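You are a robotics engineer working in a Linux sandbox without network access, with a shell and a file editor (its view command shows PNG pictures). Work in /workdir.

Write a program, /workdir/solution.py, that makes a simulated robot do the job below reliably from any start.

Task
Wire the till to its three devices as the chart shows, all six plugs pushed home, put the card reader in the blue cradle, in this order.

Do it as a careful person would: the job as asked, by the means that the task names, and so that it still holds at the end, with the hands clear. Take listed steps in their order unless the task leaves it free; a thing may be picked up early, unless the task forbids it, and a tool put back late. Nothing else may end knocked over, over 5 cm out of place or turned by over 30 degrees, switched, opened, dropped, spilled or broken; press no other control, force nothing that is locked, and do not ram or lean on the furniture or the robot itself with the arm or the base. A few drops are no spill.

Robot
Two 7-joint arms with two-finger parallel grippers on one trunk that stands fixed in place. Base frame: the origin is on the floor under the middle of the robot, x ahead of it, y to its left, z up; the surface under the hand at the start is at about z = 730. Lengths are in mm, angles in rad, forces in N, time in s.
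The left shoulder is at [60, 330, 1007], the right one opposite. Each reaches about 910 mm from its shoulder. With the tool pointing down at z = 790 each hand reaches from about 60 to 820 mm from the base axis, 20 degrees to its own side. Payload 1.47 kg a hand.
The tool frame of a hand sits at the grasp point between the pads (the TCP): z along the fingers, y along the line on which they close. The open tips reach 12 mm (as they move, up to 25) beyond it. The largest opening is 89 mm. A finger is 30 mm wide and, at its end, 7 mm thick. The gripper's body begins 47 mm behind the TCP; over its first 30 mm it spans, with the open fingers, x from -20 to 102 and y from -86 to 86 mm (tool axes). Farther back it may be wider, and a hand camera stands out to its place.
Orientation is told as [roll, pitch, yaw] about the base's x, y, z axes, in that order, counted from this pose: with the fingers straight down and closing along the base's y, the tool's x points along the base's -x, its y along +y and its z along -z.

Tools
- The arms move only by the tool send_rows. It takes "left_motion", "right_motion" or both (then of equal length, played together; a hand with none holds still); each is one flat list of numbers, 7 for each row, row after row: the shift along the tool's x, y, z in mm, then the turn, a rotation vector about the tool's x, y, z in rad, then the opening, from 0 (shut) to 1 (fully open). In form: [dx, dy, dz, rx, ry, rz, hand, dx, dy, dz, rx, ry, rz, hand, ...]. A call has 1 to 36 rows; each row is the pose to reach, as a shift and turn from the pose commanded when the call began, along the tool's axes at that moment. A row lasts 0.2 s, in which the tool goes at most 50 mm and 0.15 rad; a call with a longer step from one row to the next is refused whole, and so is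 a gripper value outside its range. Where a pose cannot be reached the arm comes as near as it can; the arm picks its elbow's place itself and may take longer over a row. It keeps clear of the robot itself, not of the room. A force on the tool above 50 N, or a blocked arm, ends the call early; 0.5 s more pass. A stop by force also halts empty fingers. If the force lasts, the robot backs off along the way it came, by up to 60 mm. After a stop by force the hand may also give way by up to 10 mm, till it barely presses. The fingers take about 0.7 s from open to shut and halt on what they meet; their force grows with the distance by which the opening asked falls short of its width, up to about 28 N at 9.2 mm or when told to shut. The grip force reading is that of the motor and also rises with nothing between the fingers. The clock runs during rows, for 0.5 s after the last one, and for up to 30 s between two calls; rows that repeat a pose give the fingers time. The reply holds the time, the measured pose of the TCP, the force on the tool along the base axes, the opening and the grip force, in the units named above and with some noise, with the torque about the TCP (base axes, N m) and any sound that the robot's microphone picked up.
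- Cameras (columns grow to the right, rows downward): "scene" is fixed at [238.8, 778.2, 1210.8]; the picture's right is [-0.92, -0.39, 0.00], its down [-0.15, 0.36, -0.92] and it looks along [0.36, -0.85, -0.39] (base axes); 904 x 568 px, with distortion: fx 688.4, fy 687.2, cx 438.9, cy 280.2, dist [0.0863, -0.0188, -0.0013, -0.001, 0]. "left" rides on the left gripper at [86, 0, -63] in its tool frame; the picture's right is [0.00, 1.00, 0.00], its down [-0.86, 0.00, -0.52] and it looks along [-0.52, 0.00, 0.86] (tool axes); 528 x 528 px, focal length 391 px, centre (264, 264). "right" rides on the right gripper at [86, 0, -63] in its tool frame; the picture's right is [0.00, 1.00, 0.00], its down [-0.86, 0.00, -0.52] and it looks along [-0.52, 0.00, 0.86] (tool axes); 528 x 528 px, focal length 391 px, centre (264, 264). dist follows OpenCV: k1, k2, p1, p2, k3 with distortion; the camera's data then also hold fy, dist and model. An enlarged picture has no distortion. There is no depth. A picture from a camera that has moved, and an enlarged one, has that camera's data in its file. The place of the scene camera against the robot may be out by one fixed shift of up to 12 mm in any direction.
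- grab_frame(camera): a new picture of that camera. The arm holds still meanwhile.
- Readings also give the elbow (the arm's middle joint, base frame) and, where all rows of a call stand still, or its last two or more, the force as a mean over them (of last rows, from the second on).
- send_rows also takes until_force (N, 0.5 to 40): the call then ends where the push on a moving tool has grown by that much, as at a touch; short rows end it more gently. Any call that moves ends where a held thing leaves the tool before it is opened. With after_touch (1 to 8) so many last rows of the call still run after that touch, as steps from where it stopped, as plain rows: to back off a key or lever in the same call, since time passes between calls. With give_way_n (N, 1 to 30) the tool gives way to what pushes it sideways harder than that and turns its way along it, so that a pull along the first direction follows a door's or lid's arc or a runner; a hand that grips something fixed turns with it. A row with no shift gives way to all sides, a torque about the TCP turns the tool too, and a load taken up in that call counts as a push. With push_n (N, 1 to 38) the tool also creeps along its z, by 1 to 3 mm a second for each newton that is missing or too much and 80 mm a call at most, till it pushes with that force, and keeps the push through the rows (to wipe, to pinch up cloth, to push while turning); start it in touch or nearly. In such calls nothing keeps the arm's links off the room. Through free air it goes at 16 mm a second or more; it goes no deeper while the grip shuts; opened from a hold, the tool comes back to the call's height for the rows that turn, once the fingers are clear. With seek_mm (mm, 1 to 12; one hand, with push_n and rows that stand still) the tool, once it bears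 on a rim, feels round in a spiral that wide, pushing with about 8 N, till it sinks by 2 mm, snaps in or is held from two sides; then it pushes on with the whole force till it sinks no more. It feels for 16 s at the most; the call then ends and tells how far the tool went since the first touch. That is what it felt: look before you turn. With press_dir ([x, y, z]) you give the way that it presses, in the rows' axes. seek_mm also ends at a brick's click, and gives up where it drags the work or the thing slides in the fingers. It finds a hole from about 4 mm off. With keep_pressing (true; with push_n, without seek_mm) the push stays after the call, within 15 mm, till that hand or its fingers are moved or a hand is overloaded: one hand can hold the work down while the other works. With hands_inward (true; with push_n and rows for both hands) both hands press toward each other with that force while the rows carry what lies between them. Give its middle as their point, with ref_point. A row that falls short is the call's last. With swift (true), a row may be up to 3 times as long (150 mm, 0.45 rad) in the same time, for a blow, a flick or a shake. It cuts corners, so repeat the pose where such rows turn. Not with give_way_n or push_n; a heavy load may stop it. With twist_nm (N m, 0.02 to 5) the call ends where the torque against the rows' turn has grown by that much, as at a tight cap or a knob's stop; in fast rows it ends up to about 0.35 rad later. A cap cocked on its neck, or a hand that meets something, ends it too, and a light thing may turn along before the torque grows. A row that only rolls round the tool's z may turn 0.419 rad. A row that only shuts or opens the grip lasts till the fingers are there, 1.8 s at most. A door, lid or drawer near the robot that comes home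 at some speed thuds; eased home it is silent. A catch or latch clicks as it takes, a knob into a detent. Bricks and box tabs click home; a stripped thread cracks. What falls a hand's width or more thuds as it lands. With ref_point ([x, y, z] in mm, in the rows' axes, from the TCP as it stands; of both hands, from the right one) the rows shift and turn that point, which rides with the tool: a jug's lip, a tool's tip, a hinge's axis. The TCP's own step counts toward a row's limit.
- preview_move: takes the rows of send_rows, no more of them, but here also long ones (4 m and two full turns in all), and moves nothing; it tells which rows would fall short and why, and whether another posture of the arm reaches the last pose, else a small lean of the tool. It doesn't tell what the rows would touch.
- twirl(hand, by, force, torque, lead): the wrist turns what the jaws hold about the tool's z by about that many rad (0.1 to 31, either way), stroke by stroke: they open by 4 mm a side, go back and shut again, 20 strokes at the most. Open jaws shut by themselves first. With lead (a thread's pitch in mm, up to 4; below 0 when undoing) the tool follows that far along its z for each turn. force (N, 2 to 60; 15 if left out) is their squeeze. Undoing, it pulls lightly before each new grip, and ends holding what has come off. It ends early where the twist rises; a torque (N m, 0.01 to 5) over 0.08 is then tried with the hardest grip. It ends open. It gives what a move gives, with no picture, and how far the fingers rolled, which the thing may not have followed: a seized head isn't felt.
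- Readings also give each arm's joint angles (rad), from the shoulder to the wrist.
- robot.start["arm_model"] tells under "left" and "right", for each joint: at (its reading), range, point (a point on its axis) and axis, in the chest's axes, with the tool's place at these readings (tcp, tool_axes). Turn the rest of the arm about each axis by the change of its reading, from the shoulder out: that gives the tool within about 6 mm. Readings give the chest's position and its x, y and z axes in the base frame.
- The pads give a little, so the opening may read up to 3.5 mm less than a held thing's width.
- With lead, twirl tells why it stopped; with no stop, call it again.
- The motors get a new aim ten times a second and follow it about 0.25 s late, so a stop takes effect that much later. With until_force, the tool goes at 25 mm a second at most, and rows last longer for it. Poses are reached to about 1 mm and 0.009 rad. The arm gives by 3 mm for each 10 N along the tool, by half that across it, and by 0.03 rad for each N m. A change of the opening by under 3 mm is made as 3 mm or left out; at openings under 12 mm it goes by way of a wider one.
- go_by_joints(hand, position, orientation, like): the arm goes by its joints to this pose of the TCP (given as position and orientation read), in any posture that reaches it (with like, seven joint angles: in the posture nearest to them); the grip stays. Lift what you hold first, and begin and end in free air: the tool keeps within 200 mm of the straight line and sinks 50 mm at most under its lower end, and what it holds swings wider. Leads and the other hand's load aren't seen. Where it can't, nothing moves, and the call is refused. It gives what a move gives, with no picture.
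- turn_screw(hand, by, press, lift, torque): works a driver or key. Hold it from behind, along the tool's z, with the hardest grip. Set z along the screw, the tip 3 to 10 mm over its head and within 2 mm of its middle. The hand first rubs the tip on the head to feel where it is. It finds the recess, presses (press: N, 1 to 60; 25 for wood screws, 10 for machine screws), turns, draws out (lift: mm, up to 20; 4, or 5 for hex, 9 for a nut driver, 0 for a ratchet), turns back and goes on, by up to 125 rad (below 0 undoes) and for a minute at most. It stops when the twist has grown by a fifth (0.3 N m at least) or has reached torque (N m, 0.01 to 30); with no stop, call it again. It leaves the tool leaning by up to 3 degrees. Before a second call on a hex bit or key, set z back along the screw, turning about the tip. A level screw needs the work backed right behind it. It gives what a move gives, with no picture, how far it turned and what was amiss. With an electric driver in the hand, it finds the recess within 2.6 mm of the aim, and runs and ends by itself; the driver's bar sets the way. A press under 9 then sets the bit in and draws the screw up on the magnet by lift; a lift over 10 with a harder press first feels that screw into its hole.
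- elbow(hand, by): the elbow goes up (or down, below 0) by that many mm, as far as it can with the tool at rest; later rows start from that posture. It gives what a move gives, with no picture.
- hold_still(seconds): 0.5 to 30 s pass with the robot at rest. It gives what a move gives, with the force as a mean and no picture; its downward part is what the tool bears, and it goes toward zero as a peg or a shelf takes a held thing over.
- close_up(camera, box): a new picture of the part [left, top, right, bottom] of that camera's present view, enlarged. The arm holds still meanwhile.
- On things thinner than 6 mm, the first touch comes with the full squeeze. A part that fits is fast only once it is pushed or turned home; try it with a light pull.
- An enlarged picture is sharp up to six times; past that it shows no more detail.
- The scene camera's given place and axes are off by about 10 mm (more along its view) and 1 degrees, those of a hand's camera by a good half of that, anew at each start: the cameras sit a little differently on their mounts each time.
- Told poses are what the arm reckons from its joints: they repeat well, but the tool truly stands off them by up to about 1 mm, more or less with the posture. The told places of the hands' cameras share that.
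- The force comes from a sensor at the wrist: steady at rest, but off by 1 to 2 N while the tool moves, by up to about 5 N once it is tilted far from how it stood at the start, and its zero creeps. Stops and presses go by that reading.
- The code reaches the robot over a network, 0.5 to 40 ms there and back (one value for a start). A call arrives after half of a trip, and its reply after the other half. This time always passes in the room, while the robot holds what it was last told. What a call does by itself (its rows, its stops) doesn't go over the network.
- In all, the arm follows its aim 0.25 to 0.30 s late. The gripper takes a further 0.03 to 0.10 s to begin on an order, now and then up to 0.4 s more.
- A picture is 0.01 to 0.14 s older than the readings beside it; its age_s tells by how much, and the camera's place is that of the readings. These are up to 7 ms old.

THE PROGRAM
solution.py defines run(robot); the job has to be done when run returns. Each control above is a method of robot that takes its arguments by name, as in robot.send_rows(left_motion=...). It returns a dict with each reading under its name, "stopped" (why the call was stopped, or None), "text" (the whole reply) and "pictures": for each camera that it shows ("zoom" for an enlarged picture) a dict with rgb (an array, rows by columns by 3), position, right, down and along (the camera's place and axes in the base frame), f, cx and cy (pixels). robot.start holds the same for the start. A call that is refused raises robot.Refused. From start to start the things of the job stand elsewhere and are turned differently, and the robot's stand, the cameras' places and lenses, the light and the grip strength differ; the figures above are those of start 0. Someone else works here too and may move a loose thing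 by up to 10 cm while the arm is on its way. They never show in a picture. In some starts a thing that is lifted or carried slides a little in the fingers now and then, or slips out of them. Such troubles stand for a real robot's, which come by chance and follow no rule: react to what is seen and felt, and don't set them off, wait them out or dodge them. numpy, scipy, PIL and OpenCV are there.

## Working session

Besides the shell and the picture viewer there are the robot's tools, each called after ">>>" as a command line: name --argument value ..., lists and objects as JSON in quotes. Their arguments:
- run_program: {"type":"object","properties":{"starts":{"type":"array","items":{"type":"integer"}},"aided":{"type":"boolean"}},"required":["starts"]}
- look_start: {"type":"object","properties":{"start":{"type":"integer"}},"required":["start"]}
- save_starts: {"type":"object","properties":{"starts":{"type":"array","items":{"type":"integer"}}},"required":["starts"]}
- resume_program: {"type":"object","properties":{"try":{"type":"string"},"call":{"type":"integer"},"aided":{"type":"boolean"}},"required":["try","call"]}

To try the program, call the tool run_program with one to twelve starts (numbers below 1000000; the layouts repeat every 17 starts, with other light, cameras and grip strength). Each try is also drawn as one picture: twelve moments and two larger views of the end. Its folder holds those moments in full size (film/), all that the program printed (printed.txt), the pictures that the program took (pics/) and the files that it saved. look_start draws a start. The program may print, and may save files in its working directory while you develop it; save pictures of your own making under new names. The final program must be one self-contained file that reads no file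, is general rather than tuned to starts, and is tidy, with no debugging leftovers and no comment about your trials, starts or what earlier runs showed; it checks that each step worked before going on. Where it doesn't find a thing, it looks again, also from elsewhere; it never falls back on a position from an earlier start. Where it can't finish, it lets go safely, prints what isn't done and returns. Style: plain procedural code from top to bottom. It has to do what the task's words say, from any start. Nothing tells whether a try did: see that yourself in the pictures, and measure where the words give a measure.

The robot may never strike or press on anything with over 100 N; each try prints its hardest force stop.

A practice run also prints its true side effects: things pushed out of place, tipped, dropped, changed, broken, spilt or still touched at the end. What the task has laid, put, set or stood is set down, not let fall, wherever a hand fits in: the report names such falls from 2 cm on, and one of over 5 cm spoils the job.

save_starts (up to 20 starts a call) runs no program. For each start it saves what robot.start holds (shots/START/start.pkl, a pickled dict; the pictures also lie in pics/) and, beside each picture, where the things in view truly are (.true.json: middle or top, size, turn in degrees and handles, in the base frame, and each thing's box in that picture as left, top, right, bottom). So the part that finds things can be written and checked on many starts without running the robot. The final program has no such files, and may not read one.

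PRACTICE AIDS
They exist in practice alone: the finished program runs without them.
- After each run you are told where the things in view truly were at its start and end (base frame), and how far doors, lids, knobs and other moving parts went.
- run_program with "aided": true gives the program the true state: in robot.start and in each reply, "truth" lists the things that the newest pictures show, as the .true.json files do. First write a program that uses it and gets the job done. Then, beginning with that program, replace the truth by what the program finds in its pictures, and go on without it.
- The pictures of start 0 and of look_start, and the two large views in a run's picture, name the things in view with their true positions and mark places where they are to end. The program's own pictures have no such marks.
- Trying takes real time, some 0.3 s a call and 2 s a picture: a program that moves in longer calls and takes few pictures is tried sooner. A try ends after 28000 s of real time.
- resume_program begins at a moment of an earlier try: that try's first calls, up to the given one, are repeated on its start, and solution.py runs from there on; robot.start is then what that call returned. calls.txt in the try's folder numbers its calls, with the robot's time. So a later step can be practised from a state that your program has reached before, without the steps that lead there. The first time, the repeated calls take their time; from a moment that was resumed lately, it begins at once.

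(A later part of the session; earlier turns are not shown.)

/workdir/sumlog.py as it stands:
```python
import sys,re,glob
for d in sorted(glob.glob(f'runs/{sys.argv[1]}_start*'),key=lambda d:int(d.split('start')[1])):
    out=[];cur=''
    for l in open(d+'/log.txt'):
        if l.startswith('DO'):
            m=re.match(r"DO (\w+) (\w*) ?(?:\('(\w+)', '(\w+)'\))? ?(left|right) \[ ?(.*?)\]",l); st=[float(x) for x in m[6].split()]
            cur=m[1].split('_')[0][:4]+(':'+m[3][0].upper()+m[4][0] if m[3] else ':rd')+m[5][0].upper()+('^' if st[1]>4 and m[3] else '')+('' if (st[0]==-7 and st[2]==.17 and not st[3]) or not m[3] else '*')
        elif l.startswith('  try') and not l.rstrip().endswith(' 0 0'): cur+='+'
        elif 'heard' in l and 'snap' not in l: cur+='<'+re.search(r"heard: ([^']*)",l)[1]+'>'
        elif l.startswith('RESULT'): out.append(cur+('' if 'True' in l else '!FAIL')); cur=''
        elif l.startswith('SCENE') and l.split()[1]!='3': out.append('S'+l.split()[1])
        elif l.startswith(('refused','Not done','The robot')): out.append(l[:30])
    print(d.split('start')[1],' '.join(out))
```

>>> run_program --starts '[75,77,78,80,84,89,96,98,99,100,106,108]'

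```text
start 75: the program ran to its end; ended at 805 s after 627 calls; force stops 0; side effects: none; picture: runs/016_start75/film.png
truly, at the start (base frame, mm): blue lead middle [562.0, 333.0, 733.0]; blue plug middle [661.0, 421.0, 737.0], turned -91.0 degrees; blue plug middle [657.0, 241.0, 737.0], turned -91.0 degrees; yellow lead middle [512.0, 34.0, 733.0]; yellow plug middle [579.0, 168.0, 737.0], turned -74.0 degrees; yellow plug middle [641.0, -43.0, 737.0], turned -74.0 degrees; red lead middle [562.0, -226.0, 733.0]; red plug middle [661.0, -138.0, 737.0], turned -92.0 degrees; red plug middle [656.0, -318.0, 737.0], turned -92.0 degrees; card reader middle [552.0, -427.0, 744.0], turned 168.0 degrees; blue cradle top [793.0, -215.0, 760.0], turned -90.0 degrees; party balloon pack middle [597.0, -590.0, 787.0], turned -88.0 degrees; party whistle pack middle [597.0, -670.0, 787.0], turned -87.0 degrees
truly, at the end (base frame, mm): blue lead middle [599.0, 183.0, 741.0]; blue plug middle [689.0, 290.0, 754.0], turned -90.0 degrees; blue plug middle [689.0, 75.0, 754.0], turned -90.0 degrees; yellow lead middle [601.0, -210.0, 742.0]; yellow plug middle [691.0, -75.0, 754.0], turned -90.0 degrees; yellow plug middle [691.0, -345.0, 754.0], turned -90.0 degrees; red lead middle [599.0, -108.0, 740.0]; red plug middle [690.0, 0.0, 754.0], turned -90.0 degrees; red plug middle [690.0, -215.0, 754.0], turned -90.0 degrees; card reader middle [789.0, -216.0, 774.0], turned -89.0 degrees; blue cradle top [793.0, -215.0, 760.0], turned -90.0 degrees; tomato price ticket middle [529.0, 625.0, 757.0], turned -90.0 degrees; party balloon pack middle [597.0, -590.0, 787.0], turned -88.0 degrees; breadcrumb price ticket middle [529.0, 700.0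, 757.0], turned -90.0 degrees; party whistle pack middle [597.0, -670.0, 787.0], turned -87.0 degrees; ticket holder middle [530.0, 700.0, 738.0], turned -90.0 degrees
The till is wired and the card reader lies in its cradle.

start 77: the program ran to its end; ended at 743 s after 585 calls; force stops 0; side effects: none; picture: runs/016_start77/film.png
truly, at the start (base frame, mm): blue lead middle [535.0, 360.0, 733.0]; blue plug middle [589.0, 481.0, 737.0], turned -67.0 degrees; blue plug middle [660.0, 316.0, 737.0], turned -67.0 degrees; yellow lead middle [439.0, 51.0, 733.0]; yellow plug middle [537.0, 165.0, 737.0], turned -87.0 degrees; yellow plug middle [545.0, -55.0, 737.0], turned -87.0 degrees; red lead middle [407.0, -46.0, 734.0]; red plug middle [505.0, 37.0, 737.0], turned -97.0 degrees; red plug middle [502.0, -145.0, 737.0], turned -94.0 degrees; card reader middle [482.0, -304.0, 744.0], turned 94.0 degrees; blue cradle top [743.0, -65.0, 760.0], turned -90.0 degrees; tomato price ticket middle [479.0, 775.0, 757.0], turned -90.0 degrees
truly, at the end (base frame, mm): blue lead middle [549.0, 333.0, 741.0]; blue plug middle [639.0, 440.0, 754.0], turned -90.0 degrees; blue plug middle [639.0, 225.0, 755.0], turned -90.0 degrees; yellow lead middle [552.0, -60.0, 740.0]; yellow plug middle [641.0, 75.0, 754.0], turned -90.0 degrees; yellow plug middle [642.0, -195.0, 754.0], turned -90.0 degrees; red lead middle [549.0, 42.0, 741.0]; red plug middle [640.0, 150.0, 754.0], turned -90.0 degrees; red plug middle [640.0, -65.0, 754.0], turned -90.0 degrees; card reader middle [743.0, -66.0, 774.0], turned -90.0 degrees; blue cradle top [743.0, -65.0, 760.0], turned -90.0 degrees; party whistle pack middle [547.0, -520.0, 787.0],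 turned -87.0 degrees; birthday candle pack middle [547.0, -600.0, 787.0], turned -94.0 degrees; party balloon pack middle [547.0, -440.0, 787.0], turned -88.0 degrees; birthday candle pack middle [613.0, -520.0, 787.0], turned -87.0 degrees; card tray middle [580.0, -520.0, 741.0], turned -90.0 degrees
The till is wired and the card reader lies in its cradle.

start 78: the program ran to its end; ended at 834 s after 628 calls; force stops 0; side effects: none; picture: runs/016_start78/film.png
truly, at the start (base frame, mm): blue lead middle [443.0, 329.0, 733.0]; blue plug middle [526.0, 433.0, 737.0], turned -81.0 degrees; blue plug middle [553.0, 255.0, 737.0], turned -81.0 degrees; yellow lead middle [433.0, 34.0, 733.0]; yellow plug middle [489.0, 173.0, 737.0], turned -69.0 degrees; yellow plug middle [567.0, -33.0, 737.0], turned -69.0 degrees; red lead middle [552.0, -213.0, 733.0]; red plug middle [580.0, -88.0, 737.0], turned -53.0 degrees; red plug middle [689.0, -231.0, 737.0], turned -53.0 degrees; card reader middle [599.0, -381.0, 744.0], turned 144.0 degrees; blue cradle top [743.0, -165.0, 760.0], turned -90.0 degrees
truly, at the end (base frame, mm): blue lead middle [549.0, 231.0, 741.0]; blue plug middle [639.0, 340.0, 754.0], turned -90.0 degrees; blue plug middle [639.0, 125.0, 754.0], turned -90.0 degrees; yellow lead middle [551.0, -159.0, 742.0]; yellow plug middle [641.0, -25.0, 754.0], turned -90.0 degrees; yellow plug middle [641.0, -295.0, 754.0], turned -90.0 degrees; red lead middle [548.0, -51.0, 741.0]; red plug middle [640.0, 50.0, 754.0], turned -90.0 degrees; red plug middle [640.0, -165.0, 754.0], turned -90.0 degrees; card reader middle [742.0, -164.0, 774.0], turned -90.0 degrees; blue cradle top [743.0, -165.0, 760.0],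 turned -90.0 degrees; party balloon pack middle [547.0, -540.0, 787.0], turned -88.0 degrees; tomato price ticket middle [479.0, 675.0, 757.0], turned -90.0 degrees; party whistle pack middle [547.0, -620.0, 787.0], turned -87.0 degrees; birthday candle pack middle [547.0, -700.0, 787.0], turned -94.0 degrees; party whistle pack middle [613.0, -540.0, 787.0], turned -88.0 degrees
The till is wired and the card reader lies in its cradle.

start 80: the program ran to its end; ended at 731 s after 589 calls; force stops 0; side effects: none; picture: runs/016_start80/film.png
truly, at the start (base frame, mm): blue lead middle [538.0, 393.0, 733.0]; blue plug middle [641.0, 476.0, 737.0], turned -94.0 degrees; blue plug middle [627.0, 296.0, 737.0], turned -94.0 degrees; yellow lead middle [414.0, 37.0, 733.0]; yellow plug middle [537.0, 123.0, 737.0], turned -102.0 degrees; yellow plug middle [490.0, -92.0, 737.0], turned -102.0 degrees; red lead middle [495.0, -154.0, 733.0]; red plug middle [586.0, -63.0, 737.0], turned -86.0 degrees; red plug middle [598.0, -242.0, 737.0], turned -86.0 degrees; card reader middle [502.0, -353.0, 744.0], turned 61.0 degrees; blue cradle top [743.0, -115.0, 760.0], turned -90.0 degrees
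truly, at the end (base frame, mm): blue lead middle [549.0, 283.0, 740.0]; blue plug middle [639.0, 390.0, 754.0], turned -90.0 degrees; blue plug middle [639.0, 175.0, 754.0], turned -90.0 degrees; yellow lead middle [551.0, -109.0, 742.0]; yellow plug middle [641.0, 25.0, 754.0], turned -90.0 degrees; yellow plug middle [641.0, -245.0, 754.0], turned -90.0 degrees; red lead middle [550.0, -4.0, 740.0]; red plug middle [640.0, 100.0, 754.0], turned -90.0 degrees; red plug middle [640.0, -115.0, 754.0], turned -90.0 degrees; card reader middle [744.0, -116.0, 774.0], turned 90.0 degrees; blue cradle top [743.0, -115.0, 760.0], turned -90.0 degrees; party balloon pack middle [547.0, -490.0, 787.0], turned -88.0 degrees; party whistle pack middle [547.0, -570.0, 787.0], turned -87.0 degrees; birthday candle pack middle [547.0, -650.0, 787.0], turned -94.0 degrees; party whistle pack middle [613.0, -490.0, 787.0], turned -88.0 degrees; birthday candle pack middle [613.0, -570.0, 787.0], turned -87.0 degrees
The till is wired and the card reader lies in its cradle.

start 84: the program ran to its end; ended at 916 s after 657 calls; force stops 0; side effects: none; picture: runs/016_start84/film.png
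truly, at the start (base frame, mm): blue lead middle [559.0, 290.0, 733.0]; blue plug middle [671.0, 361.0, 737.0], turned -101.0 degrees; blue plug middle [636.0, 184.0, 737.0], turned -101.0 degrees; yellow lead middle [498.0, -146.0, 734.0]; yellow plug middle [605.0, -38.0, 737.0], turned -89.0 degrees; yellow plug middle [595.0, -258.0, 737.0], turned -92.0 degrees; red lead middle [501.0, -278.0, 733.0]; red plug middle [584.0, -179.0, 737.0], turned -82.0 degrees; red plug middle [612.0, -356.0, 737.0], turned -85.0 degrees; card reader middle [629.0, -432.0, 744.0], turned -89.0 degrees; blue cradle top [793.0, -265.0, 760.0], turned -90.0 degrees
truly, at the end (base frame, mm): blue lead middle [599.0, 133.0, 741.0]; blue plug middle [689.0, 240.0, 754.0], turned -90.0 degrees; blue plug middle [689.0, 25.0, 754.0], turned -90.0 degrees; yellow lead middle [601.0, -259.0, 742.0]; yellow plug middle [692.0, -125.0, 754.0], turned -90.0 degrees; yellow plug middle [691.0, -395.0, 754.0], turned -90.0 degrees; red lead middle [599.0, -157.0, 740.0]; red plug middle [690.0, -50.0, 754.0], turned -90.0 degrees; red plug middle [690.0, -265.0, 754.0], turned -90.0 degrees; card reader middle [794.0, -264.0, 774.0], turned 90.0 degrees; blue cradle top [793.0, -265.0, 760.0], turned -90.0 degrees; party balloon pack middle [597.0, -640.0, 787.0], turned -88.0 degrees; party whistle pack middle [597.0, -720.0, 787.0], turned -87.0 degrees
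The till is wired and the card reader lies in its cradle.

start 89: the program ran to its end; ended at 929 s after 686 calls; force stops 0; side effects: none; picture: runs/016_start89/film.png
truly, at the start (base frame, mm): blue lead middle [467.0, 110.0, 734.0]; blue plug middle [499.0, 239.0, 737.0], turned -56.0 degrees; blue plug middle [597.0, 88.0, 737.0], turned -57.0 degrees; yellow lead middle [518.0, 62.0, 733.0]; yellow plug middle [622.0, 170.0, 737.0], turned -91.0 degrees; yellow plug middle [619.0, -50.0, 737.0], turned -92.0 degrees; red lead middle [535.0, -360.0, 733.0]; red plug middle [604.0, -247.0, 737.0], turned -74.0 degrees; red plug middle [653.0, -420.0, 737.0], turned -74.0 degrees; card reader middle [563.0, -409.0, 747.0], turned 165.0 degrees; blue cradle top [743.0, -215.0, 760.0], turned -90.0 degrees
truly, at the end (base frame, mm): blue lead middle [549.0, 182.0, 740.0]; blue plug middle [639.0, 290.0, 754.0], turned -90.0 degrees; blue plug middle [639.0, 75.0, 754.0], turned -90.0 degrees; yellow lead middle [551.0, -209.0, 742.0]; yellow plug middle [641.0, -75.0, 754.0], turned -90.0 degrees; yellow plug middle [641.0, -345.0, 754.0], turned -90.0 degrees; red lead middle [549.0, -107.0, 741.0]; red plug middle [640.0, 0.0, 754.0], turned -90.0 degrees; red plug middle [640.0, -215.0, 754.0], turned -90.0 degrees; card reader middle [740.0, -215.0, 774.0], turned -90.0 degrees; blue cradle top [743.0, -215.0, 760.0], turned -90.0 degrees; party balloon pack middle [547.0, -590.0, 787.0], turned -88.0 degrees; party whistle pack middle [547.0, -670.0, 787.0], turned -87.0 degrees; party whistle pack middle [613.0, -590.0, 787.0], turned -88.0 degrees; birthday candle pack middle [547.0, -750.0, 787.0], turned -94.0 degrees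; birthday candle pack middle [613.0, -670.0, 787.0], turned -87.0 degrees
The till is wired and the card reader lies in its cradle.

start 96: the program ran to its end; ended at 917 s after 656 calls; force stops 0; side effects: none; picture: runs/016_start96/film.png
truly, at the start (base frame, mm): blue lead middle [653.0, 305.0, 733.0]; blue plug middle [755.0, 388.0, 737.0], turned -94.0 degrees; blue plug middle [744.0, 209.0, 737.0], turned -94.0 degrees; yellow lead middle [508.0, 29.0, 733.0]; yellow plug middle [635.0, 108.0, 737.0], turned -105.0 degrees; yellow plug middle [577.0, -104.0, 737.0], turned -105.0 degrees; red lead middle [570.0, -352.0, 733.0]; red plug middle [650.0, -247.0, 737.0], turned -80.0 degrees; red plug middle [680.0, -424.0, 737.0], turned -80.0 degrees; card reader middle [571.0, -388.0, 747.0], turned -96.0 degrees; blue cradle top [793.0, -215.0, 760.0], turned -90.0 degrees
truly, at the end (base frame, mm): blue lead middle [599.0, 183.0, 740.0]; blue plug middle [689.0, 290.0, 754.0], turned -90.0 degrees; blue plug middle [689.0, 75.0, 754.0], turned -90.0 degrees; yellow lead middle [601.0, -210.0, 742.0]; yellow plug middle [691.0, -345.0, 754.0], turned -90.0 degrees; red lead middle [599.0, -108.0, 741.0]; red plug middle [690.0, 0.0, 754.0], turned -90.0 degrees; party balloon pack middle [597.0, -590.0, 787.0], turned -88.0 degrees; party whistle pack middle [597.0, -670.0, 787.0], turned -87.0 degrees
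The till is wired and the card reader lies in its cradle.

start 98: the program ran to its end; ended at 803 s after 619 calls; force stops 0; side effects: none; picture: runs/016_start98/film.png
truly, at the start (base frame, mm): blue lead middle [500.0, 355.0, 733.0]; blue plug middle [622.0, 408.0, 737.0], turned -109.0 degrees; blue plug middle [562.0, 238.0, 737.0], turned -109.0 degrees; yellow lead middle [611.0, 60.0, 733.0]; yellow plug middle [646.0, 202.0, 737.0], turned -62.0 degrees; yellow plug middle [749.0, 8.0, 737.0], turned -62.0 degrees; red lead middle [521.0, -92.0, 733.0]; red plug middle [577.0, 28.0, 737.0], turned -68.0 degrees; red plug middle [645.0, -139.0, 737.0], turned -68.0 degrees; card reader middle [610.0, -276.0, 744.0], turned 50.0 degrees; blue cradle top [793.0, -65.0, 760.0], turned -90.0 degrees; party balloon pack middle [597.0, -440.0, 787.0], turned -88.0 degrees; party whistle pack middle [663.0, -440.0, 787.0], turned -88.0 degrees
truly, at the end (base frame, mm): blue lead middle [599.0, 333.0, 740.0]; blue plug middle [689.0, 440.0, 754.0], turned -90.0 degrees; blue plug middle [689.0, 225.0, 754.0], turned -90.0 degrees; yellow lead middle [603.0, -61.0, 744.0]; yellow plug middle [691.0, 75.0, 754.0], turned -90.0 degrees; yellow plug middle [691.0, -195.0, 754.0], turned -90.0 degrees; red lead middle [600.0, 41.0, 740.0]; red plug middle [690.0, 150.0, 754.0], turned -90.0 degrees; party whistle pack middle [597.0, -520.0, 787.0], turned -87.0 degrees; party balloon pack middle [597.0, -440.0, 787.0], turned -88.0 degrees; birthday candle pack middle [597.0, -600.0, 787.0], turned -94.0 degrees; birthday candle pack middle [663.0, -520.0, 787.0], turned -87.0 degrees; card tray middle [630.0, -520.0, 741.0],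 turned -90.0 degrees
The till is wired and the card reader lies in its cradle.

start 99: the program ran to its end; ended at 852 s after 643 calls; force stops 0; side effects: none; picture: runs/016_start99/film.png
truly, at the start (base frame, mm): blue lead middle [556.0, 421.0, 733.0]; blue plug middle [660.0, 504.0, 737.0], turned -94.0 degrees; blue plug middle [646.0, 324.0, 737.0], turned -94.0 degrees; yellow lead middle [614.0, 12.0, 733.0]; yellow plug middle [665.0, 153.0, 737.0], turned -67.0 degrees; yellow plug middle [751.0, -50.0, 737.0], turned -67.0 degrees; red lead middle [509.0, -44.0, 733.0]; red plug middle [582.0, 67.0, 738.0], turned -76.0 degrees; red plug middle [624.0, -108.0, 737.0], turned -76.0 degrees; card reader middle [510.0, -302.0, 744.0], turned -12.0 degrees; blue cradle top [793.0, -115.0, 760.0], turned -90.0 degrees
truly, at the end (base frame, mm): blue lead middle [599.0, 283.0, 741.0]; blue plug middle [689.0, 390.0, 754.0], turned -90.0 degrees; blue plug middle [689.0, 175.0, 754.0], turned -90.0 degrees; yellow lead middle [598.0, -117.0, 742.0]; yellow plug middle [688.0, 23.0, 754.0], turned -84.0 degrees; yellow plug middle [691.0, -245.0, 754.0], turned -90.0 degrees; red lead middle [599.0, -8.0, 740.0]; red plug middle [690.0, 100.0, 754.0], turned -90.0 degrees; red plug middle [690.0, -115.0, 754.0], turned -90.0 degrees; card reader middle [792.0, -116.0, 774.0], turned 90.0 degrees; blue cradle top [793.0, -115.0, 760.0], turned -90.0 degrees; party balloon pack middle [597.0, -490.0, 787.0], turned -88.0 degrees; party whistle pack middle [597.0, -570.0, 787.0], turned -87.0 degrees; birthday candle pack middle [597.0, -650.0, 787.0], turned -94.0 degrees; birthday candle pack middle [663.0, -570.0, 787.0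], turned -87.0 degrees
The till is wired and the card reader lies in its cradle.

start 100: the program ran to its end; ended at 861 s after 658 calls; force stops 0; side effects: none; picture: runs/016_start100/film.png
truly, at the start (base frame, mm): blue lead middle [622.0, 312.0, 733.0]; blue plug middle [642.0, 442.0, 737.0], turned -51.0 degrees; blue plug middle [754.0, 302.0, 737.0], turned -52.0 degrees; yellow lead middle [549.0, 248.0, 734.0]; yellow plug middle [689.0, 277.0, 738.0], turned -131.0 degrees; yellow plug middle [567.0, 94.0, 737.0], turned -126.0 degrees; red lead middle [520.0, -128.0, 733.0]; red plug middle [619.0, -39.0, 737.0], turned -91.0 degrees; red plug middle [615.0, -219.0, 737.0], turned -91.0 degrees; card reader middle [576.0, -293.0, 744.0], turned -111.0 degrees; blue cradle top [793.0, -115.0, 760.0], turned -90.0 degrees
truly, at the end (base frame, mm): blue lead middle [599.0, 283.0, 741.0]; blue plug middle [689.0, 390.0, 754.0], turned -90.0 degrees; blue plug middle [689.0, 175.0, 754.0], turned -90.0 degrees; yellow lead middle [601.0, -109.0, 742.0]; yellow plug middle [691.0, 25.0, 754.0], turned -90.0 degrees; yellow plug middle [691.0, -245.0, 754.0], turned -90.0 degrees; red lead middle [599.0, -8.0, 741.0]; red plug middle [690.0, 100.0, 754.0], turned -90.0 degrees; red plug middle [690.0, -115.0, 754.0], turned -90.0 degrees; card reader middle [793.0, -115.0, 774.0], turned 89.0 degrees; blue cradle top [793.0, -115.0, 760.0], turned -90.0 degrees; party balloon pack middle [597.0, -490.0, 787.0], turned -88.0 degrees; party whistle pack middle [597.0, -570.0, 787.0], turned -87.0 degrees; birthday candle pack middle [597.0, -650.0, 787.0], turned -94.0 degrees; party whistle pack middle [663.0, -490.0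, 787.0], turned -88.0 degrees; birthday candle pack middle [663.0, -570.0, 787.0], turned -87.0 degrees
The till is wired and the card reader lies in its cradle.

start 106: the program ran to its end; ended at 822 s after 632 calls; force stops 0; side effects: none; picture: runs/016_start106/film.png
truly, at the start (base frame, mm): blue lead middle [467.0, 110.0, 734.0]; blue plug middle [499.0, 239.0, 737.0], turned -56.0 degrees; blue plug middle [597.0, 88.0, 737.0], turned -57.0 degrees; yellow lead middle [518.0, 62.0, 733.0]; yellow plug middle [622.0, 170.0, 737.0], turned -91.0 degrees; yellow plug middle [619.0, -50.0, 737.0], turned -92.0 degrees; red lead middle [535.0, -360.0, 733.0]; red plug middle [604.0, -247.0, 737.0], turned -74.0 degrees; red plug middle [653.0, -420.0, 737.0], turned -74.0 degrees; card reader middle [563.0, -409.0, 747.0], turned 165.0 degrees; blue cradle top [743.0, -215.0, 760.0], turned -90.0 degrees
truly, at the end (base frame, mm): blue lead middle [549.0, 183.0, 740.0]; blue plug middle [639.0, 290.0, 754.0], turned -90.0 degrees; blue plug middle [640.0, 75.0, 754.0], turned -90.0 degrees; yellow lead middle [551.0, -209.0, 742.0]; yellow plug middle [641.0, -75.0, 754.0], turned -90.0 degrees; yellow plug middle [641.0, -345.0, 754.0], turned -90.0 degrees; red lead middle [549.0, -107.0, 740.0]; red plug middle [640.0, 0.0, 754.0], turned -90.0 degrees; red plug middle [640.0, -215.0, 754.0], turned -90.0 degrees; card reader middle [742.0, -215.0, 774.0], turned -90.0 degrees; blue cradle top [743.0, -215.0, 760.0], turned -90.0 degrees; party balloon pack middle [547.0, -590.0, 787.0], turned -88.0 degrees; party whistle pack middle [547.0, -670.0, 787.0], turned -87.0 degrees; party whistle pack middle [613.0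, -590.0, 787.0], turned -88.0 degrees; birthday candle pack middle [547.0, -750.0, 787.0], turned -94.0 degrees; birthday candle pack middle [613.0, -670.0, 787.0], turned -87.0 degrees
The till is wired and the card reader lies in its cradle.

start 108: the program ran to its end; ended at 687 s after 531 calls; force stops 0; side effects: none; picture: runs/016_start108/film.png
truly, at the start (base frame, mm): blue lead middle [452.0, 562.0, 733.0]; blue plug middle [580.0, 595.0, 737.0], turned -118.0 degrees; blue plug middle [494.0, 437.0, 737.0], turned -118.0 degrees; yellow lead middle [386.0, 138.0, 730.0]; yellow plug middle [440.0, 278.0, 737.0], turned -69.0 degrees; yellow plug middle [520.0, 73.0, 737.0], turned -69.0 degrees; red lead middle [528.0, -6.0, 734.0]; red plug middle [633.0, 87.0, 737.0], turned -94.0 degrees; red plug middle [621.0, -93.0, 737.0], turned -94.0 degrees; card reader middle [594.0, -213.0, 744.0], turned 76.0 degrees; blue cradle top [743.0, 35.0, 760.0], turned -90.0 degrees; party balloon pack middle [547.0, -340.0, 787.0], turned -88.0 degrees
truly, at the end (base frame, mm): blue lead middle [549.0, 432.0, 741.0]; blue plug middle [639.0, 540.0, 754.0], turned -89.0 degrees; blue plug middle [639.0, 325.0, 754.0], turned -90.0 degrees; yellow lead middle [551.0, 41.0, 743.0]; yellow plug middle [641.0, 175.0, 754.0], turned -90.0 degrees; yellow plug middle [641.0, -95.0, 754.0], turned -90.0 degrees; red lead middle [548.0, 135.0, 742.0]; red plug middle [640.0, 250.0, 754.0], turned -90.0 degrees; red plug middle [639.0, 35.0, 755.0], turned -90.0 degrees; card reader middle [741.0, 33.0, 774.0], turned 90.0 degrees; blue cradle top [743.0, 35.0, 760.0], turned -90.0 degrees; birthday candle pack middle [547.0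, -500.0, 787.0], turned -94.0 degrees; party whistle pack middle [547.0, -420.0, 787.0], turned -87.0 degrees; party balloon pack middle [547.0, -340.0, 787.0], turned -88.0 degrees; party balloon pack middle [613.0, -500.0, 787.0], turned -94.0 degrees; birthday candle pack middle [613.0, -420.0, 787.0], turned -87.0 degrees
The till is wired and the card reader lies in its cradle.
```

```bash
cd /workdir && python sumlog.py 016 | head -150
```

```text
75 shif:rdR shif:YtL shif:BtL inse:BpL inse:RcR shif:YsL inse:RtR inse:YtL inse:BtL inse:YsR crad:rdR
77 inse:YtL shif:RtR shif:RcL inse:YsR inse:RcL inse:RtL inse:BpL inse:BtL*!FAIL inse:BtL* crad:rdR
78 shif:rdR shif:YsL inse:BtL shif:BpL pull:RcR* inse:RtL inse:RcR inse:YtL inse:YsR inse:BpL crad:rdR
80 inse:BtL inse:BpL shif:YsR^* inse:RcR shif:YsL^* shif:YtR inse:RtR inse:YtL inse:YsR crad:rdR
84 shif:rdR shif:YtL shif:YsR inse:RtL inse:RcR shif:BtL inse:BpL inse:BtR inse:YtR inse:YsR crad:rdR!FAIL crad:rdR
89 shif:rdR inse:BpL shif:BtR shif:RcR shif:YsL inse:RtR pull:YsR* inse:RcR inse:YtR inse:BtR inse:YsR crad:rdR
96 shif:rdR shif:RcR shif:YsL inse:RtR pull:BpL* pull:BtL* inse:BpL* inse:RcR inse:YtR inse:BtL inse:YsR crad:rdR
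98 shif:rdR shif:RtL inse:RcR shif:RtL inse:YtL inse:BpL inse:BtL pull:YsR* inse:YsR inse:RtL crad:rdR
99 inse:BpL shif:RtL* inse:RcR inse:YtL inse:BtL pull:YsR*!FAIL pull:YsR*!FAIL inse:YsR inse:RtL crad:rdR!FAIL crad:rdR
100 shif:rdR!FAIL shif:rdR inse:RtL shif:YtL shif:YsR inse:RcR inse:YtL inse:YsR inse:BtL* inse:BpL crad:rdR!FAIL crad:rdR
106 shif:rdR inse:BpL shif:BtR shif:YtL shif:YsL inse:RtR inse:RcR inse:YtL inse:BtR inse:YsR crad:rdR
108 inse:RtL pull:YsL* inse:RcR inse:YtL inse:YsR inse:BtL refused left [503. 566. 955.]  inse:BpL crad:rdL
```

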